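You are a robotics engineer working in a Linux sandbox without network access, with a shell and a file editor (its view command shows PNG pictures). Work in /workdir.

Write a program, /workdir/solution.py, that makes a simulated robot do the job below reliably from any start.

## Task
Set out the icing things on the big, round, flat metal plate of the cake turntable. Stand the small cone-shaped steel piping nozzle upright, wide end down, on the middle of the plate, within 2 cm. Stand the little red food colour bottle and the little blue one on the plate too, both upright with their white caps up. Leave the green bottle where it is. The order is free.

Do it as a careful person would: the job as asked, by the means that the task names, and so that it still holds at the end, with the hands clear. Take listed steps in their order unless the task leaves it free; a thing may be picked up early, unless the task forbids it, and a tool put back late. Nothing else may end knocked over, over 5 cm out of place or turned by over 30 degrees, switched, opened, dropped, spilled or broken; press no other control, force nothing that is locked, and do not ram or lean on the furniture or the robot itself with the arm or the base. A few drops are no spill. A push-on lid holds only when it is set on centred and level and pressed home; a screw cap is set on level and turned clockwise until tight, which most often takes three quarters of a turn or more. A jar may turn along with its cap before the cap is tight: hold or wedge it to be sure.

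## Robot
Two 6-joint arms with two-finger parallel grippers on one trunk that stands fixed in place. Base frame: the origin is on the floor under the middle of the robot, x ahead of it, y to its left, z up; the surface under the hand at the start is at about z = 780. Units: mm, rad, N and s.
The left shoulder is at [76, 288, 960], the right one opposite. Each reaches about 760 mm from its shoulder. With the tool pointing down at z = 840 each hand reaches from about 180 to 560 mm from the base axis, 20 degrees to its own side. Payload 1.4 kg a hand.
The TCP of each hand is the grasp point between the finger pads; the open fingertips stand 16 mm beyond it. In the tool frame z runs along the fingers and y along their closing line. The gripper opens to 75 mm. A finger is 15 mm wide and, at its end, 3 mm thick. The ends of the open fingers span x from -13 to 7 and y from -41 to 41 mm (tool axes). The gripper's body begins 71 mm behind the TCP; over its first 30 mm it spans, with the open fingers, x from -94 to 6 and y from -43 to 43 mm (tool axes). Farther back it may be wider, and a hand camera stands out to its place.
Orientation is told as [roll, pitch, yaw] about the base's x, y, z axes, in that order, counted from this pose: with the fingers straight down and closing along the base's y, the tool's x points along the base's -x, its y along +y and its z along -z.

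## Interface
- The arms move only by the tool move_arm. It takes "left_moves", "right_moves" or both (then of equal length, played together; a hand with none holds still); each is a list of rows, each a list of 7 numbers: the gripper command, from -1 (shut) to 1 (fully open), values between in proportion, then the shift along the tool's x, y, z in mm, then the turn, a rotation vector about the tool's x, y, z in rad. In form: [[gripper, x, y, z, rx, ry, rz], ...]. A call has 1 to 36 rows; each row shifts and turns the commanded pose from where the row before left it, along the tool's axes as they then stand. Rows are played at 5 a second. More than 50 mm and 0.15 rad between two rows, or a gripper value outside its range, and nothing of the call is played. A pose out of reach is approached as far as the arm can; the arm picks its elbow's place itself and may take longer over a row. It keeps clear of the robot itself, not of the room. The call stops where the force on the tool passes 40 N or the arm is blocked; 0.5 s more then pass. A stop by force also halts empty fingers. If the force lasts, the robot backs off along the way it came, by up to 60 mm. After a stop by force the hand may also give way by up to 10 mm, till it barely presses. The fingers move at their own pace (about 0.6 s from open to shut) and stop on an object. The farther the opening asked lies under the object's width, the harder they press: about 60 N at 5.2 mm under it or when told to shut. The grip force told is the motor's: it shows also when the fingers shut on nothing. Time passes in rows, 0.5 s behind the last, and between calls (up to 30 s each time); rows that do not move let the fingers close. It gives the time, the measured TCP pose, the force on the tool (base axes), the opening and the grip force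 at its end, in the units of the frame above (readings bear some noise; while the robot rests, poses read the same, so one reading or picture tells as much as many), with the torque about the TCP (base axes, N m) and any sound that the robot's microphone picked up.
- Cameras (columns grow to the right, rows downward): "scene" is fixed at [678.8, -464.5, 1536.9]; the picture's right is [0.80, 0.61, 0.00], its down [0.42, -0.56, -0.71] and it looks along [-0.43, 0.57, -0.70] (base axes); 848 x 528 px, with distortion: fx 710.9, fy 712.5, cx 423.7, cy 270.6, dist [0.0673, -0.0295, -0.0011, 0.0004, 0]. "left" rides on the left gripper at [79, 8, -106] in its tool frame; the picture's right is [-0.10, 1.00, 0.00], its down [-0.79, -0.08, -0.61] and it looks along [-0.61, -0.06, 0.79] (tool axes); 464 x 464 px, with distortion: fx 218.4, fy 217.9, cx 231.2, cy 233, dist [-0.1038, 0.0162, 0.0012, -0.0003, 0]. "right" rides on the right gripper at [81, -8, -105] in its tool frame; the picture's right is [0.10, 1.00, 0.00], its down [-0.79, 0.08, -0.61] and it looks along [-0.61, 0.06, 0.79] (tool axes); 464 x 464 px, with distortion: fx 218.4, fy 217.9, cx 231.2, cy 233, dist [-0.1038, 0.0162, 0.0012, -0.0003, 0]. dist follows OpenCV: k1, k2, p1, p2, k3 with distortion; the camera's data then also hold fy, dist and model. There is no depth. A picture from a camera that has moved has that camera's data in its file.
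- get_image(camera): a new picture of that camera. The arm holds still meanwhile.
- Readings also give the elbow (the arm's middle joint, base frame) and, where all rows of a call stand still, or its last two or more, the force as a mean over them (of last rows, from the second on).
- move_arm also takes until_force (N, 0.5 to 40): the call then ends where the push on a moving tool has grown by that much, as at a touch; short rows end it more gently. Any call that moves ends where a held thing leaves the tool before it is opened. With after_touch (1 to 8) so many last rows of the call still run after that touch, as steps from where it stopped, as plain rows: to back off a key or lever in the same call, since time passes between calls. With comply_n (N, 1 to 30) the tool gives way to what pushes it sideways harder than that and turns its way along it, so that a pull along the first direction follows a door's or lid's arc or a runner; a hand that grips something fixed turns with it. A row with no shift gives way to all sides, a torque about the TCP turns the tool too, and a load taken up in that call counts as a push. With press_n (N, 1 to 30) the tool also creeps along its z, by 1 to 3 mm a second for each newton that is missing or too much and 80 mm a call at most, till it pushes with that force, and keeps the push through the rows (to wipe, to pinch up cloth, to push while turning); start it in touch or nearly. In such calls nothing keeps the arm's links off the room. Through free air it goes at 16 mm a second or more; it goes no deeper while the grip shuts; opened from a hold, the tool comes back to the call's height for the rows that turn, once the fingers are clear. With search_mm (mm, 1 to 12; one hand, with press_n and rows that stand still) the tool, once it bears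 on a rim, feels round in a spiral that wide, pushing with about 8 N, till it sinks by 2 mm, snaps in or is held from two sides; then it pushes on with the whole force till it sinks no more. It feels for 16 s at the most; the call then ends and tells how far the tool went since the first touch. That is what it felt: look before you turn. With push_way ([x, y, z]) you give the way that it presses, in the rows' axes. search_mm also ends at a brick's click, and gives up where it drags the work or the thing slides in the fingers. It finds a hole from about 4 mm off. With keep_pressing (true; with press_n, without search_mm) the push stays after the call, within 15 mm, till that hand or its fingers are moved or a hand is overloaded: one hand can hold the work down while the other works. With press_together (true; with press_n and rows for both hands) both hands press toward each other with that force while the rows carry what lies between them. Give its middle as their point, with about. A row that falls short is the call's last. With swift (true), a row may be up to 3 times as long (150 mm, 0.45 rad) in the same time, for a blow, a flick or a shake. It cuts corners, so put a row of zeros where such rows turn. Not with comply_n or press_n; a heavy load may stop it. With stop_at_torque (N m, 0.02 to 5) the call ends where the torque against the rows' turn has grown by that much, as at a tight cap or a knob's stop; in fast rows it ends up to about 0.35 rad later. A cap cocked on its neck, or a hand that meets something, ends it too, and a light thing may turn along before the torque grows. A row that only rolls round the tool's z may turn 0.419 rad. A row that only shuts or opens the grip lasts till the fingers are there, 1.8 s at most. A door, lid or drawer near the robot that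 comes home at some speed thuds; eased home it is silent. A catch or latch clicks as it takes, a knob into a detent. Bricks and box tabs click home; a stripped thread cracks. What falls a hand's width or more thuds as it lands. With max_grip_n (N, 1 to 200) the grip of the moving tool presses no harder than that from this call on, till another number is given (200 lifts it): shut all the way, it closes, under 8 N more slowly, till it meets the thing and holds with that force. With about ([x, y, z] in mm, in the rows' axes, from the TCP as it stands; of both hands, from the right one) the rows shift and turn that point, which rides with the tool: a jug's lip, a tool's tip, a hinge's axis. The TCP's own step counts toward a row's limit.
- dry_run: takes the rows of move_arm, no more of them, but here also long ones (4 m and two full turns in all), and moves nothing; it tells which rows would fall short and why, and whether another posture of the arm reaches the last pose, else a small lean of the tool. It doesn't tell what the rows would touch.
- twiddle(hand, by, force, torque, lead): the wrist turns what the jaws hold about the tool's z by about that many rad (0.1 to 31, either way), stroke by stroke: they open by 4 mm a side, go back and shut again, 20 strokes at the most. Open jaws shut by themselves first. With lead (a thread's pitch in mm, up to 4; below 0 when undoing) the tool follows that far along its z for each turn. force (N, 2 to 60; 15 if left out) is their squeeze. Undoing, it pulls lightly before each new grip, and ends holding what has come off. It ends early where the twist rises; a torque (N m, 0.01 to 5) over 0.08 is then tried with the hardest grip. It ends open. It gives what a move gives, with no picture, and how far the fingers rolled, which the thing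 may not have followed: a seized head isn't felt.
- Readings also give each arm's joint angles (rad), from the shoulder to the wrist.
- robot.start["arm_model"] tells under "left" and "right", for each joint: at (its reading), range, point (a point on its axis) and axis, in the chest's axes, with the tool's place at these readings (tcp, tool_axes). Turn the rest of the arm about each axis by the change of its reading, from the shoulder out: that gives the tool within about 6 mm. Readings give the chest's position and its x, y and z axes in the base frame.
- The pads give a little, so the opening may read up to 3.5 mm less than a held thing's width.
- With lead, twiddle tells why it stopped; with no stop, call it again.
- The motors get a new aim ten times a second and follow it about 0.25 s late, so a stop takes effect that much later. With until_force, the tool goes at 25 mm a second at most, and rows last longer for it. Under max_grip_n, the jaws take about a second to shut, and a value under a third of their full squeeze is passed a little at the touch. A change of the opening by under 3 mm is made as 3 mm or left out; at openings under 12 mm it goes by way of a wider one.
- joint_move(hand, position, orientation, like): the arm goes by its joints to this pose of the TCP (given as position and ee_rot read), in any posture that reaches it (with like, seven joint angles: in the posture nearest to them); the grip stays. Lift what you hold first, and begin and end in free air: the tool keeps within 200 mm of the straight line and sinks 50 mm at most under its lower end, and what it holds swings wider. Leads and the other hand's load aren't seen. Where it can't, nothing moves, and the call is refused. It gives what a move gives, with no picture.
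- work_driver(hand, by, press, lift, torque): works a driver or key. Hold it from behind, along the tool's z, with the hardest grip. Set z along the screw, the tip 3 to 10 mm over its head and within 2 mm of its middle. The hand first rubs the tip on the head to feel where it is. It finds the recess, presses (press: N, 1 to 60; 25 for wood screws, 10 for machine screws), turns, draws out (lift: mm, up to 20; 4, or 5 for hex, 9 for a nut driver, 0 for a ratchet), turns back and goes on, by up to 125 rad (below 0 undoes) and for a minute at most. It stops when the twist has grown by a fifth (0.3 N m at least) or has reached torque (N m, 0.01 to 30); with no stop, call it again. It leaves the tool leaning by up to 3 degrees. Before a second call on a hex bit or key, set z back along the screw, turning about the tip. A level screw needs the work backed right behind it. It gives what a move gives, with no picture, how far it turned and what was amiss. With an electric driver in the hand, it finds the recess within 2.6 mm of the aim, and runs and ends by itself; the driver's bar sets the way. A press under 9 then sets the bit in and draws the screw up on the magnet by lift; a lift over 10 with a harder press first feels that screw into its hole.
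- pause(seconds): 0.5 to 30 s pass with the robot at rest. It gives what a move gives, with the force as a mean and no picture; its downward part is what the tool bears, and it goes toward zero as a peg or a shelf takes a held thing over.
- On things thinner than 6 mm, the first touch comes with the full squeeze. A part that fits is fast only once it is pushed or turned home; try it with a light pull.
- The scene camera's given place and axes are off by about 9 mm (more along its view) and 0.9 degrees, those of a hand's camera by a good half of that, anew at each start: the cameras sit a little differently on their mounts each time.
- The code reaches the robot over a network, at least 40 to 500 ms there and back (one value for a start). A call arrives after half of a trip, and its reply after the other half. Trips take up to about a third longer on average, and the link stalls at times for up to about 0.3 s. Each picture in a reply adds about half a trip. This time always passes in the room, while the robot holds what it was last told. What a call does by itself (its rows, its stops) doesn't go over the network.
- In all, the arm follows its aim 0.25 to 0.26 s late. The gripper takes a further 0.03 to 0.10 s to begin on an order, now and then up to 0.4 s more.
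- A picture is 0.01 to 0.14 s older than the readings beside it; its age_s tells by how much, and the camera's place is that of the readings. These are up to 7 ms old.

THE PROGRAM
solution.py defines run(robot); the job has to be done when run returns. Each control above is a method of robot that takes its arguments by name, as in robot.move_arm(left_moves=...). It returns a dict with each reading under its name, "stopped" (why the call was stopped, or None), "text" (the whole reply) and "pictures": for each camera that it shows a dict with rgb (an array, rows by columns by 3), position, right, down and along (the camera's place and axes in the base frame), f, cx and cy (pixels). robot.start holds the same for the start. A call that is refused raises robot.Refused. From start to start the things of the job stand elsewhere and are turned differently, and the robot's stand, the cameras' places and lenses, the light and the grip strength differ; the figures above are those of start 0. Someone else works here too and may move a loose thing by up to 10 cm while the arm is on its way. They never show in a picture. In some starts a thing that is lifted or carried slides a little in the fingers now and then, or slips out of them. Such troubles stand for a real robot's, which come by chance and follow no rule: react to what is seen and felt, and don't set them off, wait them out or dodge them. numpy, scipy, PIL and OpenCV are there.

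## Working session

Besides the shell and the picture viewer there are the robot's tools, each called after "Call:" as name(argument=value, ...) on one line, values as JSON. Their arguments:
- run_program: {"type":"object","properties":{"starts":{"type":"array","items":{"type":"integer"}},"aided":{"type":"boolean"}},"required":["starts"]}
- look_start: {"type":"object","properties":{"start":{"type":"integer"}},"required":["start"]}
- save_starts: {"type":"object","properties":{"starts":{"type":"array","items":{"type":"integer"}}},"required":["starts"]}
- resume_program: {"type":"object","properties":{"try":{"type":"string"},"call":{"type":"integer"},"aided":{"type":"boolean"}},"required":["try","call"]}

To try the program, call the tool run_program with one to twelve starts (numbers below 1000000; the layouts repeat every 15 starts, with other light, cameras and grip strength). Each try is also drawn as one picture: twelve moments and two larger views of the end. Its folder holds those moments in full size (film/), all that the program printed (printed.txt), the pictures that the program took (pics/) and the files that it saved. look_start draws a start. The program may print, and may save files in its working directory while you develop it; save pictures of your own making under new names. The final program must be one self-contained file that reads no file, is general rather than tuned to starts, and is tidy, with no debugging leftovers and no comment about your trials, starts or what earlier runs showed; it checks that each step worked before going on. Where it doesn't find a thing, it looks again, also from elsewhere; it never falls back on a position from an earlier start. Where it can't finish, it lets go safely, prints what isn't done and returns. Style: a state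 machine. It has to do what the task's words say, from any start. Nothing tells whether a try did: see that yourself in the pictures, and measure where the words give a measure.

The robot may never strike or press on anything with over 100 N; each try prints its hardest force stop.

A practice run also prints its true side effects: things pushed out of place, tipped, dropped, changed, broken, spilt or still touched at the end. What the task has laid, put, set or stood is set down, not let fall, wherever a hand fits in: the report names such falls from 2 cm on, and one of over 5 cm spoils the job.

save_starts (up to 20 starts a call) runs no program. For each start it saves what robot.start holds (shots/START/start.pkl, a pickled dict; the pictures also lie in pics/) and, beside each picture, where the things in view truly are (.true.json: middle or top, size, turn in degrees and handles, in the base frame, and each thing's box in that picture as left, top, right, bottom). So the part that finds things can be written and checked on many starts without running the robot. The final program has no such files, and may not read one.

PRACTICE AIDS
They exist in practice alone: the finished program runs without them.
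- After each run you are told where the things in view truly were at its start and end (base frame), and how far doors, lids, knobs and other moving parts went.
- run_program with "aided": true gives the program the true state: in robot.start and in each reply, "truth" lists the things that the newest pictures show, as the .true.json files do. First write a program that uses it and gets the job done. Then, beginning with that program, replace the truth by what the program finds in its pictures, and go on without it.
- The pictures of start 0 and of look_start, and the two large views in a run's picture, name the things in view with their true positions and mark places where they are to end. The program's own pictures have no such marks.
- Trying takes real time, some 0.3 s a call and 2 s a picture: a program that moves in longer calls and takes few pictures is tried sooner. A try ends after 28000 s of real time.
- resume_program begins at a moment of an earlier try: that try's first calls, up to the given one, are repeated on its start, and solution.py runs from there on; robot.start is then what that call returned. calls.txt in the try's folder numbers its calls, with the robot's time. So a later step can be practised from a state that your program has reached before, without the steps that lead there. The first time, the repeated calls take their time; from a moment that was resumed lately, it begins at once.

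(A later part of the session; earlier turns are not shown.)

```bash
cd /workdir && cat src/p4.py
```

```text
# ---------------------------------------------------------------- moving

GRIP_FORCE, PULL_FORCE = 20, 7


def lag_range(hand, q):
    """The least and the most by which friction holds each joint back behind its aim."""
    reach = length((tool_pose(hand, q).p - arm_base(hand))[:2])
    least = np.array([4, 0.026 * reach, 8, 7, 6, 6]) * 1e-3
    return least, 2.5 * least


class Blocked(Exception):
    """An arm didn't get where it was sent."""


class Arms:
    """Moves the arms to true poses, making up for the joints' errors and their lag."""

    def __init__(self, robot, world):
        self.robot, self.world, self.reading = robot, world, robot.start
        self.aims = {hand: read_joints(robot.start, hand) for hand in SIDES}
        self.openings = dict.fromkeys(SIDES, FULL_GAP)
        self.last_moved = "left"

    def joints(self, hand):
        return self.world.joints(hand, self.reading)

    def tool(self, hand):
        return tool_pose(hand, self.joints(hand))

    def gap(self, hand):
        return self.reading[hand + "_finger_gap"]

    def look(self, camera):
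        """Take a picture, and tell which things it showed."""
        picture = self.robot.get_image(camera=camera)["pictures"][camera]
        return self.world.update(View(camera, picture, self.reading))

    def _play(self, hand, aims, **options):
        """Aim the arm at these joint angles, one a row. Tells why it stopped, if it did."""
        fingers = 2 * self.openings[hand] / FULL_GAP - 1
        for first in range(0, len(aims), 36):
            part = aims[first:first + 36]
            poses = [tool_pose(hand, q) for q in [self.aims[hand], *part]]
            rows = [[fingers, *map(float, (b.p - a.p) @ a.R), *map(float, a.turn_to(b))]
                    for a, b in zip(poses, poses[1:])]
            self.reading = self.robot.move_arm(**{hand + "_moves": rows}, **options)
            self.last_moved = hand
            stopped = self.reading["stopped"] or next(
                (key for key in self.reading if "out of reach" in key), None)
            if stopped:
                self.aims[hand] = read_joints(self.reading, hand)
                return stopped
            self.aims[hand] = part[-1]
        return None

    def _run(self, hand, path):
        """Run through true joint angles, each aimed as far ahead as friction holds it back."""
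        aims, last = [self.aims[hand]], read_joints(self.reading, hand)
        lead = aims[0] - last
        for q in path - self.world.joint_errors(hand):
            way = np.sign(q - last) * (np.abs(q - last) > 0.002)
            lead = np.where(way, way * np.clip(way * lead, *lag_range(hand, q)), lead)
            last = np.where(way, q, last)
            aims += between(hand, aims[-1], q + lead, 45, 0.14)
        return self._play(hand, aims[1:])

    def set_fingers(self, hand, opening, force=GRIP_FORCE):
        self.openings[hand] = opening
        self._play(hand, [self.aims[hand]] * 2, max_grip_n=force)

    def relax(self, hand):
        """Aim the arm at where it is, so that it presses on nothing."""
        self._play(hand, between(hand, self.aims[hand], read_joints(self.reading, hand), 45, 0.14))

    def follow(self, hand, vias):
        """Go through these joint angles, in free air."""
        path = [self.joints(hand)]
        for q in vias:
            path += between(hand, path[-1], q, 30, 0.11)
        stopped = self._run(hand, np.array(path))
        if stopped or length(self.tool(hand).p - tool_pose(hand, path[-1]).p) > 25:
            raise Blocked(stopped or "the arm fell short")
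        # Rows are relative, so the aim is only reckoned; it can't be far from a free arm.
        q = read_joints(self.reading, hand)
        _, most = lag_range(hand, q)
        self.aims[hand] = np.clip(self.aims[hand], q - 1.2 * most, q + 1.2 * most)

    def slide(self, hand, pose, step=8):
        """Go straight to a pose. Tells why the arm stopped, if it did."""
        path = [joint_angles(hand, p) for p in self.tool(hand).steps_to(pose, step, 0.06)]
        if any(q is None for q in path):
            raise Blocked("out of reach")
        return self._run(hand, np.array(path))

    def miss(self, hand, pose):
        """How far the tool is from a pose; height counts half."""
        tool = self.tool(hand)
        return max(length((tool.p - pose.p) * (1, 1, 0.5)), 50 * length(tool.turn_to(pose)))

    def settle(self, hand, pose, tolerance):
        """Go straight to a pose, and correct until the tool is there."""
        for _ in range(6):
            if self.miss(hand, pose) < tolerance:
                return
            stopped = self.slide(hand, pose)
            if stopped:
                raise Blocked(stopped)
        if self.miss(hand, pose) > tolerance + 5:
            raise Blocked("the arm fell short")

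    def touch_down(self, hand, pose):
        """Sink to a pose at which the tool is due to touch, and on till it sinks no more."""
        stopped = self.slide(hand, pose.shifted(-2 * UP), step=3)
        for _ in range(0 if stopped else 8):
            before = self.tool(hand).p[2]
            depth = 5 + max(0, pose.p[2] - before)
            if self.slide(hand, pose.shifted(-depth * UP), 3) or self.tool(hand).p[2] > before - 1:
                break
        self.relax(hand)


# ---------------------------------------------------------------- the job

MOST_STEPS = 300
MOST_MOVES = 12         # of one thing; after half of them, the other things go first
MOST_SETBACKS = 8       # within one move
MOST_SEARCHES = 14      # looks in a row for things that aren't found


class State(Enum):
    SURVEY = auto()     # look until it is known where the things are
    CHOOSE = auto()     # pick the next thing, and plan its move
    APPROACH = auto()   # bring the hand over it
    DESCEND = auto()    # bring the open hand before it
    ALIGN = auto()      # get it between the fingers, by sight
    GRASP = auto()
    CARRY = auto()
    SET_DOWN = auto()
    RELEASE = auto()
    PULL = auto()       # draw a lying thing to where it can be stood up
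    CHECK = auto()      # look over the finished work
    RECOVER = auto()    # after a slip, a miss or a stop
    LET_GO = auto()     # lay down what can't be brought to any place
    FINISH = auto()
    DONE = auto()


class Task:
    """Each state is a method of the same name that returns the next state."""

    def __init__(self, robot):
        self.robot, self.world = robot, World(robot.start)
        self.arms, self.planner = Arms(robot, self.world), Planner(self.world)
        self.wanted = [self.world.nozzle, self.world.red, self.world.blue]
        self.thing = self.grip = self.way = None    # the move in hand; way is a Place or a Pull
        self.felt_gap = 0
        self.moves, self.setbacks = dict.fromkeys(self.wanted, 0), 0
        self.viewpoints = []                        # tool poses looked from since the last move
        self.checked = False

    def run(self):
        for camera in ("scene", *SIDES):
            self.world.update(View(camera, self.robot.start["pictures"][camera], self.robot.start))
        state, steps = State.SURVEY, 0
        while state is not State.DONE:
            steps += 1
            if steps > MOST_STEPS or self.setbacks > MOST_SETBACKS:
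                state = State.LET_GO if self.holder() else State.FINISH
            try:
                state = getattr(self, state.name.lower())()
            except (Blocked, self.robot.Refused) as trouble:
                print(f"{state.name}: {trouble}")
                state = State.RECOVER

    # ---- helpers

    def in_place(self, thing):
        if thing.posture != "standing" or thing.floor != PLATE_Z or thing.dropped:
            return False
        off_centre = length(self.world.pose_of(thing).p - self.world.plate)
        if thing is self.world.nozzle:
            return off_centre < 12
        return off_centre < 106 and (off_centre > 55 or self.in_place(self.world.nozzle))

    def holder(self):
        """The hand that is thought to hold the thing, if any."""
        return self.thing and self.thing.hand

    def load(self, hand):
        return self.world.balls_of(self.thing) if hand == self.holder() else None

    def still_held(self):
        """Feel whether the thing is there, and whether it has slid."""
        gap = self.arms.gap(self.grip.hand)
        if gap < 4:
            return False
        if gap < self.felt_gap - 1.5:
            print(f"the {self.thing.name} has slid in the fingers")
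            self.world.feel(self.thing, gap)
            self.felt_gap = gap
        return True

    def taking_pose(self):
        return self.planner.taking_pose(self.thing, self.grip)

    def before_thing(self):
        return joint_angles(self.grip.hand, self.taking_pose().backed_off(STAND_OFF))

    def setting_pose(self):
        return self.planner.setting_pose(self.way, self.world.pose_of(self.thing))

    def route(self, hand, goal):
        gap = max(self.arms.gap(hand), self.arms.openings[hand])
        room = Room(self.world, hand)
        route = goal is not None and room.route(self.arms.joints(hand), goal, gap, self.load(hand))
        if not route:
            raise Blocked("no clear way")
        return route

    def travel(self, hand, goal):
        across, down = self.route(hand, goal)
        self.arms.follow(hand, across + down)

    def park(self, hand):
        if length(self.arms.joints(hand) - parked(hand)) > 0.2:
            self.travel(hand, parked(hand))

    def inspect(self, target, thing):
        """Look at a point from a new place near by, and tell which things showed."""
        def dislike(option):
            cost, hand, q = option
            pose = tool_pose(hand, q)
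            return (cost + 1.5 * (hand != self.arms.last_moved)
                    + 5 * sum(pose.distance(earlier) < 60 for earlier in self.viewpoints))

        for _, hand, q in sorted(self.planner.viewpoints(target, thing), key=dislike)[:6]:
            self.park(OTHER_HAND[hand])
            if Room(self.world, hand).route(self.arms.joints(hand), q, FULL_GAP):
                self.viewpoints.append(tool_pose(hand, q))
                self.travel(hand, q)
                return self.arms.look(hand)
        self.viewpoints.append(Pose(target))
        return self.arms.look("scene")

    def glance(self, *cameras):
        """Look at the thing till a camera has it in view. Tells whether one had."""
        return any(self.thing in self.arms.look(camera) or not self.thing.sightings
                   for camera in cameras)

    def look_round_rim(self, hand):
        """Move the hand out from over the plate, and look at the thing from there."""
        room, q, gap = Room(self.world, hand), self.arms.joints(hand), self.arms.gap(hand)
        out = heading(azimuth(self.world.middle_of(self.thing) - self.world.plate))
        for distance, lift in itertools.product((100, 70, 40), (0, 40)):
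            aside = room.moved(q, distance * out + lift * UP)
            if aside is not None and room.is_open(aside, gap) and room.route(q, aside, gap):
                self.travel(hand, aside)
                self.arms.look(hand)
                return

    def start_afresh(self, planned):
        """Shun the pose that was planned, and look until the thing is seen to stay put."""
        self.world.shunned.append(planned)
        for _ in range(4):
            if self.thing not in self.arms.look(self.grip.hand) or self.thing.sightings > 1:
                break
        return State.SURVEY

    def plan_holds(self, planned, limit):
        """Whether the thing is still about where it was, with room for the hand."""
        if not self.thing.sightings or planned.distance(self.taking_pose()) > limit:
            return False
        room = Room(self.world, self.grip.hand)
        return room.cost(self.taking_pose(), self.grip.opening, least=0) < math.inf

    def check_place(self, camera):
        """Look whether there is still room for the held thing, and for the hand to leave it."""
        self.arms.look(camera)
        room = Room(self.world, self.grip.hand)
        stood = self.thing.shape.balls_at(Pose(self.world.plate + self.way.offset))
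        if (room.clearances(*stood)[3:].min() < 12
                or room.cost(self.setting_pose(), self.grip.opening, least=0) == math.inf):
            raise Blocked(f"no room to stand the {self.thing.name} where it was to go")

    def withdraw(self, hand):
        """Open the fingers and draw them back the way they came in, as far as the arm can."""
        self.arms.set_fingers(hand, self.grip.opening)
        for pose in map(self.arms.tool(hand).backed_off, np.linspace(STAND_OFF, 10, 6)):
            if joint_angles(hand, pose) is not None:
                self.arms.settle(hand, pose, 4)
                return

    # ---- states

    def survey(self):
        world = self.world
        if not world.plate_known:
            for hand in SIDES:
                self.park(hand)
            for camera in ("scene", *SIDES):
                self.arms.look(camera)
            return State.SURVEY if world.plate_known else State.FINISH
        doubtful = [thing for thing in self.wanted if thing.sightings < 2]
        if not doubtful or len(self.viewpoints) >= MOST_SEARCHES:
            return State.CHOOSE
        thing = max(doubtful, key=lambda thing: thing.posture is not None)
        if thing.posture:
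            sightings = thing.sightings
            if thing not in self.inspect(world.middle_of(thing), thing):
                thing.sightings = sightings
                world.doubt(thing)
        else:
            thing.may_lie |= len(self.viewpoints) > MOST_SEARCHES / 2
            self.inspect(world.likeliest_spot(thing), thing)
        return State.SURVEY

    def choose(self):
        for thing in sorted(self.wanted, key=lambda thing: self.moves[thing] >= MOST_MOVES / 2):
            if not thing.sightings or self.in_place(thing) or self.moves[thing] >= MOST_MOVES:
                continue
            grip, way = self.planner.plan(thing)
            if grip:
                self.thing, self.grip, self.way = thing, grip, way
                self.moves[thing] += 1
                self.setbacks, self.checked = 0, False
                return State.APPROACH
        return State.FINISH if self.checked else State.CHECK

    def approach(self):
        hand, planned = self.grip.hand, self.taking_pose()
        self.park(OTHER_HAND[hand])
        across, _ = self.route(hand, self.before_thing())
        self.arms.follow(hand, across)
        self.viewpoints = []
        if not self.glance(hand):
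            self.look_round_rim(hand)
        return State.DESCEND if self.plan_holds(planned, 15) else self.start_afresh(planned)

    def descend(self):
        hand, planned = self.grip.hand, self.taking_pose()
        self.arms.openings[hand] = self.grip.opening
        self.travel(hand, self.before_thing())
        self.arms.settle(hand, planned.backed_off(STAND_OFF), 3)
        self.glance(hand, "scene", OTHER_HAND[hand])
        return State.ALIGN if self.plan_holds(planned, 10) else self.start_afresh(planned)

    def align(self):
        hand, lying = self.grip.hand, self.thing.posture == "lying"
        hover = 6 * lying * UP      # fingertips that rub on the plate would turn it
        self.arms.settle(hand, self.taking_pose().shifted(hover).backed_off(20), 3)
        self.thing.may_lie = True
        for _ in range(4):
            planned = self.taking_pose()
            self.arms.settle(hand, planned.shifted(hover), 1.8)
            self.arms.relax(hand)
            self.arms.look(hand)
            if not self.plan_holds(planned, 10):
                self.arms.settle(hand, planned.backed_off(STAND_OFF), 4)
                return self.start_afresh(planned)
            if self.arms.miss(hand, self.taking_pose().shifted(hover)) < 3:
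                break
        if lying:
            self.arms.touch_down(hand, self.taking_pose().shifted(-OVER_FLOOR * UP))
        return State.PULL if isinstance(self.way, Pull) else State.GRASP

    def grasp(self):
        hand, thing = self.grip.hand, self.thing
        self.arms.set_fingers(hand, 0, thing.shape.force)
        if not 0.5 * self.grip.width < self.arms.gap(hand) < self.grip.width + 5:
            raise Blocked(f"missed the {thing.name}")
        self.felt_gap = max(self.arms.gap(hand), self.grip.width - 2)
        lift = self.planner.first_lift(thing)
        self.world.hold(thing, hand, self.arms.tool(hand))
        self.arms.settle(hand, self.arms.tool(hand).shifted(lift * UP), min(3, lift / 3))
        return State.CARRY if self.still_held() else State.RECOVER

    def carry(self):
        self.check_place("scene")
        hand, over = self.grip.hand, self.setting_pose().shifted(OVER_PLACE * UP)
        across, down = self.route(hand, joint_angles(hand, over))
        self.arms.follow(hand, across + down[:-2])
        if not self.still_held():
            return State.RECOVER
        self.arms.settle(hand, self.setting_pose().shifted(OVER_PLACE * UP), 4)
        return State.SET_DOWN if self.still_held() else State.RECOVER

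    def set_down(self):
        hand = self.grip.hand
        self.check_place(hand)
        self.arms.settle(hand, self.setting_pose().shifted(10 * UP), 3)
        if not self.still_held():
            return State.RECOVER
        self.arms.touch_down(hand, self.setting_pose())
        return State.RELEASE if self.still_held() else State.RECOVER

    def release(self):
        hand, thing = self.grip.hand, self.thing
        pose = self.arms.tool(hand) @ self.world.pose_of(thing)
        self.world.put(thing, pose, PLATE_Z + self.way.offset[2])
        self.withdraw(hand)
        self.arms.look(hand)
        return State.SURVEY

    def pull(self):
        hand, thing, planned = self.grip.hand, self.thing, self.taking_pose()
        middle = self.world.middle_of(thing)
        poses = self.way.poses(planned.shifted(OVER_FLOOR * UP), middle)
        path = [joint_angles(hand, pose) for pose in poses]
        if any(q is None for q in path):
            raise Blocked("out of reach")
        self.world.lose(thing, middle + self.way.shift / 2)
        self.arms.set_fingers(hand, 0, PULL_FORCE)
        self.arms.follow(hand, path)
        self.arms.touch_down(hand, poses[-1].shifted(-2 * OVER_FLOOR * UP))
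        self.withdraw(hand)
        return self.start_afresh(planned)

    def check(self):
        """Have each thing seen once more, with the hand well away from it."""
        for thing in self.wanted:
            thing.sightings = min(thing.sightings, 1)
        self.checked, self.viewpoints = True, []
        self.inspect(self.world.plate + 20 * UP, self.world.nozzle)
        return State.SURVEY

    def recover(self):
        hand, thing = self.arms.last_moved, self.thing
        self.setbacks += 1
        self.arms.relax(hand)
        if self.holder() and self.still_held():
            self.world.shunned += [self.arms.tool(hand), self.setting_pose()]
            grip = replace(self.grip, held=self.world.pose_of(thing))
            _, self.way = self.planner.best_place(thing, grip)
            return State.CARRY if self.way and self.setbacks < 4 else State.LET_GO
        if self.holder():
            print(f"the {thing.name} has slipped out of the fingers")
            thing.dropped = True
            self.world.lose(thing, self.arms.tool(hand).p)
            self.arms.set_fingers(hand, self.grip.opening)
        else:
            self.world.shunned.append(self.arms.tool(hand))
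            if self.grip and hand == self.grip.hand:
                self.give_way(hand)
        self.arms.look(hand)
        self.arms.look("scene")
        return State.SURVEY

    def give_way(self, hand):
        """Shun the grip that failed, draw the hand back, and take nothing for granted."""
        if self.thing.posture:
            self.world.shunned.append(self.taking_pose())
            self.thing.sightings, self.thing.may_lie = 0, True
        if self.setbacks < 3:
            self.withdraw(hand)

    def let_go(self):
        hand, thing = self.grip.hand, self.thing
        room, q = Room(self.world, hand), self.arms.joints(hand)
        while (lower := room.moved(q, -3 * UP)) is not None:
            if room.arm_clearances(lower, self.felt_gap, self.load(hand)).min() < -2:
                break
            q = lower
        with suppress(Blocked, self.robot.Refused):
            self.arms.follow(hand, [q])
        thing.dropped = True
        self.world.lose(thing, self.arms.tool(hand).p)
        self.withdraw(hand)
        return State.SURVEY

    def finish(self):
        for hand in SIDES:
            with suppress(Blocked, self.robot.Refused):
                self.park(hand)
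        for thing in self.wanted:
            if not self.in_place(thing):
                print(f"not done: the {thing.name} hasn't been stood in its place")
        return State.DONE


def run(robot):
    Task(robot).run()
```

```bash
cd /workdir && cat src/p1.py
```

```text
"""Stand the piping nozzle and the red and blue bottles on the cake turntable.

The program is a state machine (class Task) on top of four helpers:
  World    fits the known shapes to the pictures. One Kalman filter holds where the
           things are, and how far the joints and cameras are off their readings.
  Room     tells how close a hand would come to anything.
  Planner  picks hand, grip and route, so that one grip serves to take and to set down.
  Arms     turns poses into rows of move_arm.
Units are mm and rad, in the base frame unless said otherwise.
"""
import itertools
import math
from contextlib import suppress
from dataclasses import dataclass, replace
from enum import Enum, auto

import cv2
import numpy as np
from scipy.spatial.distance import cdist
from scipy.spatial.transform import Rotation

# ---------------------------------------------------------------- geometry

UP = np.array([0.0, 0.0, 1.0])


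def rot_x(angle):
    c, s = math.cos(angle), math.sin(angle)
    return np.array([[1, 0, 0], [0, c, -s], [0, s, c]])


def rot_y(angle):
    c, s = math.cos(angle), math.sin(angle)
    return np.array([[c, 0, s], [0, 1, 0], [-s, 0, c]])


def rot_z(angle):
    c, s = math.cos(angle), math.sin(angle)
    return np.array([[c, -s, 0], [s, c, 0], [0, 0, 1]])


def heading(angle):
    """The level unit vector at this angle from the base's x."""
    return np.array([math.cos(angle), math.sin(angle), 0.0])


def azimuth(vector):
    return math.atan2(vector[1], vector[0])


def length(vectors):
    return np.sqrt(np.sum(np.square(vectors), axis=-1))


def dot(a, b):
    return np.sum(a * b, axis=-1)


def ring(count):
    """Level unit vectors, evenly spread round the circle."""
    angles = np.linspace(0, 2 * np.pi, count, endpoint=False)
    return np.stack([np.cos(angles), np.sin(angles), np.zeros(count)], axis=1)


def grid(*axes):
    return np.stack(np.meshgrid(*axes, indexing="ij"), axis=-1).reshape(-1, len(axes))


def box_distance(*beyond):
    """Signed distance to a box, from how far points lie beyond its faces along each axis."""
    beyond = np.stack(beyond, axis=-1)
    return length(np.maximum(beyond, 0)) + np.minimum(beyond.max(axis=-1), 0)


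class Pose:
    """A place p and a turn R."""

    def __init__(self, p, R=np.eye(3)):
        self.p, self.R = np.asarray(p, float), R

    def __call__(self, points):
        return np.asarray(points) @ self.R.T + self.p

    def __matmul__(self, other):
        return Pose(self(other.p), self.R @ other.R)

    def inverse(self):
        return Pose(-self.p @ self.R, self.R.T)

    def shifted(self, shift):
        return Pose(self.p + shift, self.R)

    def backed_off(self, distance):
        """Drawn back along its own z."""
        return self.shifted(-distance * self.R[:, 2])

    def turn_to(self, other):
        return Rotation.from_matrix(self.R.T @ other.R).as_rotvec()

    def distance(self, other):
        """The shift, or what the turn amounts to at a finger's length, whichever is more."""
        return max(length(other.p - self.p), 50 * length(self.turn_to(other)))

    def steps_to(self, other, shift, turn):
        """Poses on the straight way to the other, at most this far apart."""
        way, axis = other.p - self.p, self.turn_to(other)
        count = max(1, math.ceil(length(way) / shift), math.ceil(length(axis) / turn))
        return [Pose(self.p + t * way, self.R @ Rotation.from_rotvec(t * axis).as_matrix())
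                for t in np.arange(1, count + 1) / count]


# ---------------------------------------------------------------- the robot's build

SIDES = {"left": 1, "right": -1}
OTHER_HAND = {"left": "right", "right": "left"}
FINGERS_DOWN = np.diag([-1.0, 1.0, -1.0])
UPPER_ARM = 264.0
FOREARM = np.array([-60.0, 0.0, 245.0])
WRIST_LINK = 74.0
WRIST_TO_TCP = np.array([44.2, 0.0, 166.3])
LONGEST_REACH = 513.0
JOINT_LOW = np.array([-2.583, -1.536, 0.42, -1.536, 0.035, -2.059])
JOINT_HIGH = np.array([3.019, 2.059, 3.054, 1.536, 3.107, 2.059])
FULL_GAP = 75.0

CAMERA_PLACE = np.array([80.0, 0.0, -106.0])    # in tool axes
PAD = np.array([-2.0, 0.0, 8.0])                # where a gripped thing's axis is to pass
TIP_CORNERS = np.array([(6.0, 0.0, 16.0), (-8.0, 0.0, 16.0)])

# Sections of a finger: tool z, the tool x of its slanted edge, and its thickness.
FINGER_SECTIONS = np.array([(-66, -92, 25), (-56, -92, 23), (-47, -75, 21), (-35, -50, 16),
                            (-22, -37, 11), (-7, -27, 7), (10, -13, 4), (16, -8, 3)], float)
# The edges of a finger that its camera sees: tool x, distance outward from the pad, tool z.
FINGER_OUTLINE = np.array([
    (6.4, 21.7, -47), (6.4, 11, -21.6), (5.7, 7.4, -10.7), (5.8, 2.8, 14.9), (5.8, 0.2, 16.2),
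    (-5.2, 0.2, 16.2), (-13, 0.1, 8), (-27.5, 0.7, -8.7), (-45.1, 1.7, -30.1)])


def arm_base(hand):
    return np.array([60.0, 300.0 * SIDES[hand], 960.0])


def tool_axes(yaw, pitch):
    """Fingers leaning by pitch from straight down towards yaw, closing on a level line."""
    return rot_z(yaw) @ rot_y(-pitch) @ FINGERS_DOWN


def on_finger(points, side, gap):
    """Points of a finger, in tool axes."""
    return (points + (0, gap / 2, 0)) * (1, side, 1)


def finger_skin():
    points = []
    for z in np.linspace(-66, 16, 13):
        edge, thickness = (np.interp(z, *FINGER_SECTIONS[:, (0, k)].T) for k in (1, 2))
        points.append(grid(np.linspace(edge, 6, 2 + int(-edge / 14)), (0, thickness), (z,)))
    return np.concatenate(points)


def body_balls():
    """Centres and radii that cover the gripper's body and its camera, in tool axes."""
    box = grid(np.linspace(-88, 0, 6), np.linspace(-37, 37, 5), (-64, -80, -95))
    others = np.array([(-44, 0, -110, 32), (-44, 0, -135, 32), (10, 0, -124, 12),
                       (35, 0, -124, 12), (60, 0, -124, 14), (88, 8, -117, 18), (88, -8, -117, 18)])
    return np.r_[box, others[:, :3]], np.r_[np.full(len(box), 8.0), others[:, 3]]


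FINGER_SKIN = finger_skin()
BODY_CENTRES, BODY_RADII = body_balls()


def arm_links(hand, q):
    """The elbow, the forearm's end, the wrist and the tool at these joint angles."""
    side = SIDES[hand]
    R = rot_z(-side * q[0])
    shoulder = arm_base(hand) + 20 * R[:, 0]
    R = R @ rot_y(q[1])
    elbow = shoulder + UPPER_ARM * R[:, 2]
    R = R @ rot_y(q[2])
    forearm_end = elbow + R @ FOREARM
    R = R @ rot_y(q[3])
    wrist = Pose(forearm_end + WRIST_LINK * R[:, 2], R)
    R = R @ rot_x(side * (math.pi / 2 - q[4])) @ rot_z(-side * q[5])
    return elbow, forearm_end, wrist, Pose(wrist.p + R @ WRIST_TO_TCP, R)


def tool_pose(hand, q):
    return arm_links(hand, q)[3]


def hand_balls(tool, gap):
    """Centres and radii of balls that cover a hand with this tool pose."""
    fingers = np.concatenate([on_finger(FINGER_SKIN, side, gap) for side in (1, -1)])
    return tool(np.r_[BODY_CENTRES, fingers]), np.r_[BODY_RADII, np.zeros(len(fingers))]


def arm_balls(hand, q, gap):
    """The same for the forearm, the wrist and the hand."""
    elbow, forearm_end, wrist, tool = arm_links(hand, q)
    centres, radii = hand_balls(tool, gap)
    return (np.r_[np.linspace(elbow, forearm_end, 7), wrist([(0, 0, 0), (-50, 0, 0)]), centres],
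            np.r_[np.full(9, 42.0), radii])


def joint_angles(hand, pose):
    """The joint angles that give this tool pose, or None where it lies too far off."""
    side = SIDES[hand]
    wrist = pose.p - pose.R @ WRIST_TO_TCP - arm_base(hand)
    swing = azimuth(wrist)
    M = rot_z(-swing) @ pose.R
    lean = math.atan2(M[0, 2], M[2, 2]) % (2 * math.pi)
    out = math.hypot(wrist[0], wrist[1]) - 20 - WRIST_LINK * math.sin(lean)
    up = wrist[2] - WRIST_LINK * math.cos(lean)
    reach, forearm = math.hypot(out, up), math.hypot(*FOREARM)
    if not 100 < reach < LONGEST_REACH:
        return None
    bend = math.acos((reach ** 2 - UPPER_ARM ** 2 - forearm ** 2) / (2 * UPPER_ARM * forearm))
    shoulder = math.atan2(out, up) - math.atan2(forearm * math.sin(bend),
                                                UPPER_ARM + forearm * math.cos(bend))
    elbow = bend + math.atan2(-FOREARM[0], FOREARM[2])
    return np.array([-side * swing, shoulder, elbow, lean - shoulder - elbow,
                     math.pi / 2 + side * math.asin(np.clip(M[1, 2], -1, 1)),
                     -side * math.atan2(M[1, 0], M[1, 1])])


def read_pose(reading, hand):
    turn = Rotation.from_euler("xyz", reading[hand + "_ee_rot"]).as_matrix()
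    return Pose(reading[hand + "_position"], turn @ FINGERS_DOWN)


def read_joints(reading, hand):
    """The six joints that move; the third of the seven readings is a dummy."""
    return np.delete(np.array(reading[hand + "_joint angles"], float), 2)


# ---------------------------------------------------------------- the things' shapes

TABLE_Z = 780.0
PLATE_UNDERSIDE_Z = 862.0
PLATE_Z = 874.0
PLATE_RADIUS = 130.0
FOOT_RADIUS = 85.0
# Radius, underside and top of the plate, and of the discs that cover its foot and stem.
TURNTABLE_DISCS = ((PLATE_RADIUS, PLATE_UNDERSIDE_Z, PLATE_Z), (FOOT_RADIUS, TABLE_Z, TABLE_Z + 14),
                   (60, TABLE_Z, TABLE_Z + 30), (35, TABLE_Z, PLATE_UNDERSIDE_Z))


@dataclass(frozen=True)
class Shape:
    """A round thing. Profiles and balls are (radius, height over its base)."""
    profiles: tuple     # of its convex parts, from the base up
    balls: tuple        # that fill it, for clearance and for what it hides
    widths: tuple       # (height, what the gripper reads there), where it tapers
    droop: float        # slope of its axis when it lies on its side
    grips: tuple        # (height of the grip, how little it is liked, openings to come in with)
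    lying_grips: tuple  # heights at which it is taken when it lies
    force: float        # of any grip; a cone that slips shoots out of a hard one

    @property
    def height(self):
        return self.profiles[-1][-1][1]

    def width_at(self, height):
        return np.interp(height, *zip(*self.widths))

    def height_at(self, width):
        heights, widths = zip(*self.widths[::-1])
        return np.interp(width, widths, heights)

    def balls_at(self, pose):
        radii, heights = np.array(self.balls, float).T
        return pose(heights[:, None] * UP), radii

    def lying_pose(self, spot, angle):
        """With the rim of its base on this spot, and its top pointing at this azimuth."""
        return Pose(spot + self.width_at(0) / 2 * UP,
                    rot_z(angle) @ rot_y(math.pi / 2 + self.droop))


BOTTLE = Shape(
    profiles=(((12, 0), (12.5, 2), (12.5, 42), (7.4, 50)), ((7.4, 50), (7, 60), (3.1, 74))),
    balls=((13, 12), (13, 22), (13, 31), (13, 39), (8, 53), (7, 62), (5, 70)),
    widths=((42, 25), (50, 14.8), (60, 14), (74, 6)),
    droop=0.0,
    grips=((28, 0, (56, 40)), (38, 0.9, (56, 40)), (61, 4, (44, 30))),
    lying_grips=(24, 34),
    force=20)
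NOZZLE = Shape(
    profiles=(((12.2, 0), (12.2, 4.5), (3.7, 42.5)),),
    balls=((12, 10), (9.5, 19), (7, 29), (5, 38)),
    widths=((0, 22), (42.5, 7)),
    droop=0.175,
    grips=((16, 0, (50, 38)), (21, 1.2, (50, 38)), (27, 3, (46, 36))),
    lying_grips=(11, 15),
    force=7)
NOZZLE_HOLE = 2.8       # radius of the opening in its tip


class Thing:
    """One of the small things. Its three numbers in the filter mean, by its posture:
    standing: x and y of its base;  lying: those and the azimuth of its axis;
    held: tool x and z of its base and its turn about the tool's y."""

    def __init__(self, name, shape, colour, slot):
        self.name, self.shape, self.colour, self.slot = name, shape, colour, slot
        self.posture = None     # None while it isn't known where it is
        self.floor = TABLE_Z    # height of what it rests on
        self.hand = None        # that holds it
        self.sightings = 0      # pictures that have shown it there since it was last missed
        self.last_place = None  # kept when it is lost
        self.may_lie = False    # whether it is also looked for on its side
        self.dropped = False    # since it was last set down
```

```bash
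cd /workdir && sed -n 1,420p src/p2.py
```

```text
# ---------------------------------------------------------------- pictures

WOOD_TINT = np.array([0.3, -0.65])


def camera_pose(picture):
    axes = np.stack([picture["right"], picture["down"], picture["along"]], axis=1)
    return Pose(picture["position"], Rotation.from_matrix(axes).as_matrix())


def colour_distance(a, b):
    """Between logarithms of colours. Brightness counts little, since shadows change it."""
    brightness = np.mean(a - b, axis=-1, keepdims=True)
    return length(a - b - 0.7 * brightness)


def tints(rgb):
    """Logarithms of red and of blue over green, freed of the cast that the table's wood shows."""
    log = np.log(rgb + 8)
    ratios = log[..., ::2] - log[..., 1:2]
    lit_wood = np.all(np.abs(ratios - WOOD_TINT) < (0.25, 0.2), axis=-1) & (rgb[..., 0] > 100)
    if lit_wood.mean() > 0.005:
        ratios -= np.median(ratios[lit_wood], axis=0) - WOOD_TINT
    return np.moveaxis(ratios, 2, 0)


class View:
    """A picture with its lens, its edge directions and its colours."""

    def __init__(self, name, picture, reading):
        self.name, self.read_camera = name, camera_pose(picture)
        self.hand, self.reading = name if name in SIDES else None, reading
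        if self.hand:
            self.q, self.gap = read_joints(reading, name), reading[name + "_finger_gap"]
            self.from_read_tool = tool_pose(name, self.q).inverse() @ self.read_camera
        self.focal = np.array([picture["f"], picture.get("fy", picture["f"])])
        self.centre = np.array([picture["cx"], picture["cy"]])
        self.dist = np.array(picture.get("dist", np.zeros(5)), float)

        self.rgb = cv2.GaussianBlur(np.asarray(picture["rgb"], np.float32), (0, 0), 0.7)
        self.size = np.array(self.rgb.shape[1::-1])
        self.free = np.ones(self.rgb.shape[:2], np.uint8)   # 0 where the hand hides the view
        self.light = np.log(self.rgb.mean(axis=2) + 10)

        self.log = log = np.log(self.rgb + 20)
        du, dv = cv2.Sobel(log, cv2.CV_32F, 1, 0) / 8, cv2.Sobel(log, cv2.CV_32F, 0, 1) / 8
        uu, vv, uv = (cv2.GaussianBlur(dot(a, b), (0, 0), 0.7)
                      for a, b in ((du, du), (dv, dv), (du, dv)))
        energy = uu + vv + 0.025 ** 2
        self.edge_cos, self.edge_sin = (uu - vv) / energy, 2 * uv / energy

        warm, cool = tints(self.rgb)
        lit = self.rgb[..., 0] > 41
        self.wood = lit & (abs(warm - WOOD_TINT[0]) < 0.13) & (abs(cool - WOOD_TINT[1]) < 0.2)
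        self.colours = {"red": lit & (warm > 0.75),
                        "blue": (warm < -0.02) & (warm + cool > -0.45),
                        "green": (warm < -0.02) & (cool < -0.4)}
        self.vivid = self.colours["red"] | (warm < -0.08)   # neither white nor steel

    def project(self, points):
        """Pixels of points that are given in the camera's axes."""
        flat = np.clip(points[..., :2] / np.maximum(points[..., 2:], 1e-3), -2, 2)
        x, y = flat[..., 0], flat[..., 1]
        k1, k2, p1, p2, k3 = self.dist
        r2 = x * x + y * y
        scale = 1 + r2 * (k1 + r2 * (k2 + r2 * k3))
        bent = np.stack([x * scale + 2 * p1 * x * y + p2 * (r2 + 2 * x * x),
                         y * scale + 2 * p2 * x * y + p1 * (r2 + 2 * y * y)], axis=-1)
        return bent * self.focal + self.centre

    def rays(self, pixels):
        """Directions of pixels in the camera's axes."""
        flat = ((np.asarray(pixels, float) - self.centre) / self.focal).reshape(-1, 1, 2)
        flat = cv2.undistortPoints(flat, np.eye(3), self.dist).reshape(-1, 2)
        return np.c_[flat, np.ones(len(flat))]

    def sample(self, image, pixels):
        index = np.clip(np.rint(pixels), 0, self.size - 1).astype(int)
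        return image[index[..., 1], index[..., 0]]

    def shows(self, pixels):
        inside = np.all((pixels > 2) & (pixels < self.size - 3), axis=-1)
        return inside & (self.sample(self.free, pixels) > 0)

    def mask_balls(self, camera, centres, radii, margin):
        centres = camera.inverse()(centres)
        for centre, pixel, radius in zip(centres, self.project(centres), radii):
            if centre[2] > 0.4 * length(centre):
                size = (radius + margin) * self.focal[0] / centre[2]
                cv2.circle(self.free, (int(pixel[0]), int(pixel[1])), int(size), 0, -1)

    def agreement(self, pixels, normals):
        """From 1 where the picture has an edge with this normal to -1 where one crosses it."""
        nu, nv = normals[..., 0], normals[..., 1]
        return (self.sample(self.edge_cos, pixels) * (nu * nu - nv * nv)
                + self.sample(self.edge_sin, pixels) * 2 * nu * nv)

    def contrast(self, outline):
        """From 0 to 1, how clearly what lies in an outline stands out from a plain ground."""
        if len(outline.pixels) < 8:
            return 0
        middle = outline.pixels.mean(axis=0)
        spokes = outline.pixels - middle
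        outward = outline.normals * np.sign(dot(spokes, outline.normals))[:, None]
        around = outline.pixels + outward * (2.5 + 0.15 * length(spokes).mean())
        around = self.sample(self.log, around[self.shows(around)])
        within = self.sample(self.log, middle + np.r_[0.4 * spokes, 0.75 * spokes])
        if len(around) < 8:
            return 0
        ground = np.median(around, axis=0)
        within, around = (np.minimum(colour_distance(colours, ground) / 0.2, 1).mean()
                          for colours in (within, around))
        return within - around

    def nearest_edges(self, pixels, normals, reach):
        """The best edge along each normal, and how far to trust it."""
        steps = np.arange(-reach - 1, reach + 1.1, 0.5)
        line = (pixels[:, None] + steps[:, None] * normals[:, None]).astype(np.float32)
        shades = cv2.remap(self.rgb, line[..., 0], line[..., 1], cv2.INTER_LINEAR,
                           borderMode=cv2.BORDER_REPLICATE)
        slope = length(shades[:, 2:] - shades[:, :-2])
        before, at, after, steps = slope[:, :-2], slope[:, 1:-1], slope[:, 2:], steps[2:-2]
        merit = (((at >= before) & (at >= after)) * np.sqrt(np.minimum(at, 30))
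                 * np.exp(-0.5 * (steps / reach) ** 2))
        best = merit.argmax(axis=1)
        before, at, after, merit = (a[np.arange(len(best)), best]
                                    for a in (before, at, after, merit))
        offset = steps[best] + 0.25 * np.clip(
            (before - after) / (before - 2 * at + after - 1e-6), -1, 1)
        return pixels + offset[:, None] * normals, np.minimum(at / 8, 1) * (merit > 0)


def silhouette(profile, eye, count):
    """Points and tangents round a convex round part, as seen from the eye, in its own axes."""
    points = np.concatenate([radius * ring(48) + height * UP for radius, height in profile])
    along = points.mean(axis=0) - eye
    across = np.linalg.svd(along[None])[2][1:]
    depths = np.maximum((points - eye) @ along / length(along), 1)
    flat = (points - eye) @ across.T / depths[:, None]
    hull = cv2.convexHull(np.float32(1000 * flat), returnPoints=False)[:, 0]
    hull = np.append(hull, hull[0])
    way = np.r_[0, np.cumsum(length(np.diff(flat[hull], axis=0)))]

    def at(shares):
        return np.stack([np.interp(shares % 1 * way[-1], way, axis) for axis in points[hull].T], 1)

    shares = np.arange(count) / count
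    return at(shares), at(shares + 0.005) - at(shares - 0.005)


def nozzle_outline(eye):
    """The more it is seen from above, the more its wall mirrors the floor and its hole counts."""
    tip = NOZZLE.height * UP
    slant = math.acos((eye - tip)[2] / length(eye - tip))
    out = ring(max(0, round(60 * (1 - slant / 0.7))))
    points, tangents = silhouette(NOZZLE.profiles[0], eye, 36)
    return np.r_[points, tip + NOZZLE_HOLE * out], np.r_[tangents, np.cross(UP, out)]


def bottle_outline(eye):
    body, cap = BOTTLE.profiles
    (low, low_way), (high, high_way) = silhouette(body, eye, 34), silhouette(cap, eye, 16)
    neck = cap[0][1]
    keep = np.r_[low[:, 2] < neck - 2, high[:, 2] > neck + 2]
    return np.r_[low, high][keep], np.r_[low_way, high_way][keep]


def turntable_outline(eye):
    """The plate's two rims and the near side of the foot, from the axis at z = 0."""
    out = ring(72)
    tangents = np.cross(UP, out)
    near = out @ eye > PLATE_RADIUS + 20
    circles = [(PLATE_RADIUS, PLATE_Z, near | (eye[2] > PLATE_Z + 15)),
               (PLATE_RADIUS, PLATE_UNDERSIDE_Z, near & (np.arange(72) % 2 == 0)),
               (FOOT_RADIUS, TABLE_Z, near & (np.arange(72) % 2 == 0))]
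    return (np.concatenate([radius * out[keep] + z * UP for radius, z, keep in circles]),
            np.concatenate([tangents[keep] for _, _, keep in circles]))


def fingers_outline(gap):
    points, tangents = [], []
    for side in (1, -1):
        corners = on_finger(FINGER_OUTLINE, side, gap)
        for start, end in zip(corners, corners[1:]):
            count = math.ceil(length(end - start) / 6)
            points += [start + (k + 0.5) / count * (end - start) for k in range(count)]
            tangents += [end - start] * count
    return np.array(points), np.array(tangents)


def hand_parts(gap):
    """Corners of convex parts that cover the hand, in tool axes."""
    sections = [grid((edge, 6), (0, thickness), (z,)) for z, edge, thickness in FINGER_SECTIONS]
    return ([on_finger(np.r_[lower, upper], side, gap)
             for lower, upper in zip(sections, sections[1:]) for side in (1, -1)]
            + [grid((-94, 7), (-46, 46), (-101, -57)), grid((-74, -14), (-30, 30), (-150, -100))])


# ---------------------------------------------------------------- what is where

TURNTABLE, FINGERS = "turntable", "fingers"
JOINT_SLOTS = {"left": slice(0, 6), "right": slice(6, 12)}
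CAMERA_SLOTS = {"left": slice(12, 18), "right": slice(18, 24), "scene": slice(24, 30)}
PLATE_SLOT = slice(30, 32)
JOINT_ERRORS = (0.012, 0.018, 0.016, 0.035, 0.025, 0.045)
JOINT_DRIFT = (0.004, 0.004, 0.004, 0.006, 0.006, 0.006)
HAND_CAMERA_ERRORS = (3, 3, 7, 0.006, 0.006, 0.006)
SCENE_CAMERA_ERRORS = (6, 6, 13, 0.011, 0.011, 0.011)
TRACK_SCORE, FIND_SCORE = 0.4, 0.45
FARTHEST_MOVE = 130
SEEING_RANGE = 450      # of a hand's camera, for the nozzle
WORK_AREA = (np.array([200.0, -520.0]), np.array([900.0, 520.0]))
SEARCH_HEIGHT = 12
SEARCH_OFFSETS = grid(np.arange(-330, 331, 30), np.arange(-420, 421, 30),
                      np.array([TABLE_Z - PLATE_Z, 0]) + SEARCH_HEIGHT)
MAP_CORNER, MAP_CELL, MAP_SHAPE = np.array([200.0, -600.0]), 12, (60, 100)
MAP_SPOTS = np.r_[MAP_CORNER, TABLE_Z] + MAP_CELL * grid(*map(np.arange, MAP_SHAPE), (0,))
CLUTTER_HEIGHT = 35


class TableMap:
    """Where the table begins and what else is on it, from where pictures show bare wood."""

    def __init__(self):
        self.votes = np.zeros(MAP_SHAPE)
        self.edge = math.inf                        # the x of its near edge
        self.to_clutter = np.full(MAP_SHAPE, 1e4)

    def vote(self, shown, bare):
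        self.votes += (shown * np.where(bare, 1, -1)).reshape(MAP_SHAPE)
        rows = np.flatnonzero(np.sign(self.votes).sum(axis=1) > 10)
        if len(rows):
            self.edge = MAP_CORNER[0] + MAP_CELL * rows[0]
            clutter = np.uint8(self.votes < -1)
            clutter[:rows[0] + 1] = 0
            clutter = cv2.morphologyEx(clutter, cv2.MORPH_OPEN, np.ones((3, 3), np.uint8))
            cells = np.minimum(cv2.distanceTransform(1 - clutter, cv2.DIST_L2, 5), 100)
            self.to_clutter = MAP_CELL * (cells - 0.5)

    def clearance(self, centres, radii):
        """How far these balls keep from the clutter."""
        cells = np.rint((centres[:, :2] - MAP_CORNER) / MAP_CELL).astype(int)
        beside = self.to_clutter[tuple(np.clip(cells, 0, np.subtract(MAP_SHAPE, 1)).T)]
        return np.min(box_distance(beside, centres[:, 2] - TABLE_Z - CLUTTER_HEIGHT) - radii)


@dataclass
class Fit:
    """An outline laid on a picture, and the filter's state if it is accepted."""
    score: float
    x: np.ndarray
    P: np.ndarray


@dataclass
class Outline:
    """The points of an item's outline that a view shows, in the item's own axes."""
    points: np.ndarray
    pixels: np.ndarray
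    normals: np.ndarray
    share: float        # of the whole outline


class World:
    """Keeps track of the things, and of the errors of the joints and the cameras."""

    def __init__(self, start):
        self.nozzle = Thing("piping nozzle", NOZZLE, None, slice(32, 35))
        self.red = Thing("red bottle", BOTTLE, "red", slice(35, 38))
        self.blue = Thing("blue bottle", BOTTLE, "blue", slice(38, 41))
        self.green = Thing("green bottle", BOTTLE, "green", slice(41, 44))
        self.things = [self.red, self.blue, self.green, self.nozzle]
        self.plate_known = False
        self.table = TableMap()
        self.x = np.zeros(44)
        self.P = np.diag(np.square(np.r_[JOINT_ERRORS * 2, HAND_CAMERA_ERRORS * 2,
                                         SCENE_CAMERA_ERRORS, np.ones(14)]))
        self.mounts = {hand: read_pose(start, hand).inverse() @ camera_pose(start["pictures"][hand])
                       for hand in SIDES}
        self.last_q = {hand: read_joints(start, hand) for hand in SIDES}
        self.finger_fits = dict.fromkeys(SIDES, 0)
        self.unseen = np.ones(len(SEARCH_OFFSETS))  # how far each spot has escaped the cameras
        self.shunned = []                           # tool poses at which something went wrong
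        self.phantoms = []                          # spots of finds that a second look disproved

    # ---- poses

    @property
    def plate(self):
        """The middle of the plate's top."""
        return np.r_[self.x[PLATE_SLOT], PLATE_Z]

    def joint_errors(self, hand):
        return self.x[JOINT_SLOTS[hand]]

    def joints(self, hand, reading):
        """The true joint angles at a reading."""
        return read_joints(reading, hand) + self.joint_errors(hand)

    def pose_of(self, thing, x=None):
        """The pose of a thing's base; in tool axes while it is held."""
        a, b, angle = (self.x if x is None else x)[thing.slot]
        if thing.posture == "held":
            return Pose((a, 0, b), rot_y(angle))
        if thing.posture == "lying":
            return thing.shape.lying_pose(np.array([a, b, thing.floor]), angle)
        return Pose((a, b, thing.floor))

    def middle_of(self, thing):
        return self.pose_of(thing)(thing.shape.height / 2 * UP)

    def balls_of(self, thing):
        return thing.shape.balls_at(self.pose_of(thing))

    def resting(self):
        return [thing for thing in self.things if thing.posture in ("standing", "lying")]

    def camera(self, view, x):
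        """Where the camera of a view truly was, and its tool, if it rides on one."""
        error = x[CAMERA_SLOTS[view.name]]
        error = Pose(error[:3], rot_x(error[3]) @ rot_y(error[4]) @ rot_z(error[5]))
        if not view.hand:
            return view.read_camera @ error, None
        seat = tool_pose(view.hand, view.q + x[JOINT_SLOTS[view.hand]]) @ view.from_read_tool
        return seat @ error, seat @ self.mounts[view.hand].inverse()

    def _frames(self, view, item, x):
        """The poses of an item and of the camera that sees it."""
        camera, tool = self.camera(view, x)
        if item is FINGERS:
            return tool, camera
        if item is TURNTABLE:
            return Pose(np.r_[x[PLATE_SLOT], 0]), camera
        pose = self.pose_of(item, x)
        return (tool @ pose if item.posture == "held" else pose), camera

    def _pixels(self, view, item, points, x):
        pose, camera = self._frames(view, item, x)
        return view.project((camera.inverse() @ pose)(points))

    # ---- the filter

    def _with(self, slot, values, spread):
        """The filter's state with the numbers of one slot set afresh."""
        x, P = self.x.copy(), self.P.copy()
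        x[slot], P[slot, :], P[:, slot] = values, 0, 0
        P[slot, slot] = np.diag(np.square(spread))
        return x, P

    def put(self, thing, pose, floor):
        """Note that a thing was stood down at this pose."""
        thing.posture, thing.floor, thing.hand = "standing", floor, None
        thing.sightings, thing.last_place, thing.dropped = 1, pose.p, False
        self.x, self.P = self._with(thing.slot, (pose.p[0], pose.p[1], 0), (4, 4, 1))

    def hold(self, thing, hand, tool):
        """Note that the hand has shut on a thing, with its tool at this pose."""
        held = tool.inverse() @ self.pose_of(thing)
        thing.posture, thing.hand = "held", hand
        angle = math.atan2(held.R[0, 2], held.R[2, 2])
        self.x, self.P = self._with(thing.slot, (held.p[0], held.p[2], angle), (1, 1, 0.02))

    def feel(self, thing, gap):
        """The fingers have closed further: a held thing has slid to where it is this wide."""
        slide = thing.shape.height_at(gap) - self._gripped_at(thing)
        self.P = self._loosened(thing)
        self.x[thing.slot][:2] = self.pose_of(thing).backed_off(max(slide, 0)).p[::2]

    def lose(self, thing, last_place):
        """Note that it isn't known where a thing is."""
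        thing.posture, thing.hand, thing.sightings, thing.last_place = None, None, 0, last_place
        self.unseen[:] = 1

    def doubt(self, thing):
        """A picture has failed to show a thing; the second time, it counts as lost."""
        if thing.sightings:
            thing.sightings = 0
        elif thing.posture and length(self.pose_of(thing).p - self.expected_place(thing)) < 20:
            self.lose(thing, thing.last_place)
        elif thing.posture:
            self.phantoms.append(self.middle_of(thing))
            thing.posture = None

    def expected_place(self, thing):
        """Where a thing was last known to be, or else on the robot's side of the turntable."""
        return self.plate - (60, 0, 0) if thing.last_place is None else thing.last_place

    def likeliest_spot(self, thing):
        """Where a lost thing is best looked for next. Each call tells of another spot."""
        spots, near = self.plate + SEARCH_OFFSETS, self.expected_place(thing)
        chances = (self.unseen * np.exp(-length((spots - near)[:, :2]) / 100)
                   * [self.may_rest_at(spot, spot[2] - SEARCH_HEIGHT) for spot in spots])
        best = np.argmax(chances * (np.exp(-cdist(spots, spots) / 50) @ chances))
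        self.unseen[length(spots - spots[best]) < 50] *= 0.3
        return spots[best]

    def _accept(self, fit):
        self.x, self.P = fit.x, fit.P

    def hidden(self, item, points, eye):
        """Which points the turntable or another thing hides from the eye."""
        sight = eye - points
        hidden = np.zeros(len(points), bool)
        if self.plate_known:
            for radius, low, high in TURNTABLE_DISCS[:1 if item is TURNTABLE else None]:
                shares = (np.linspace(low, high, 5)[:, None] - points[:, 2]) / (sight[:, 2] + 1e-9)
                over = length((points + shares[..., None] * sight)[..., :2] - self.x[PLATE_SLOT])
                hidden |= np.any((shares > 0.02) & (shares < 1) & (over < radius + 2), axis=0)
        for other in self.resting():
            if other is not item:
                centres, radii = self.balls_of(other)
                offsets = centres[:, None] - points
                share = dot(offsets, sight) / dot(sight, sight)
                missed = length(offsets - share[..., None] * sight)
                hidden |= np.any((share > 0) & (share < 1) & (missed < radii[:, None]), axis=0)
        return hidden

    def _outline(self, view, item, x):
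        pose, camera = self._frames(view, item, x)
        eye = pose.inverse()(camera.p)
```

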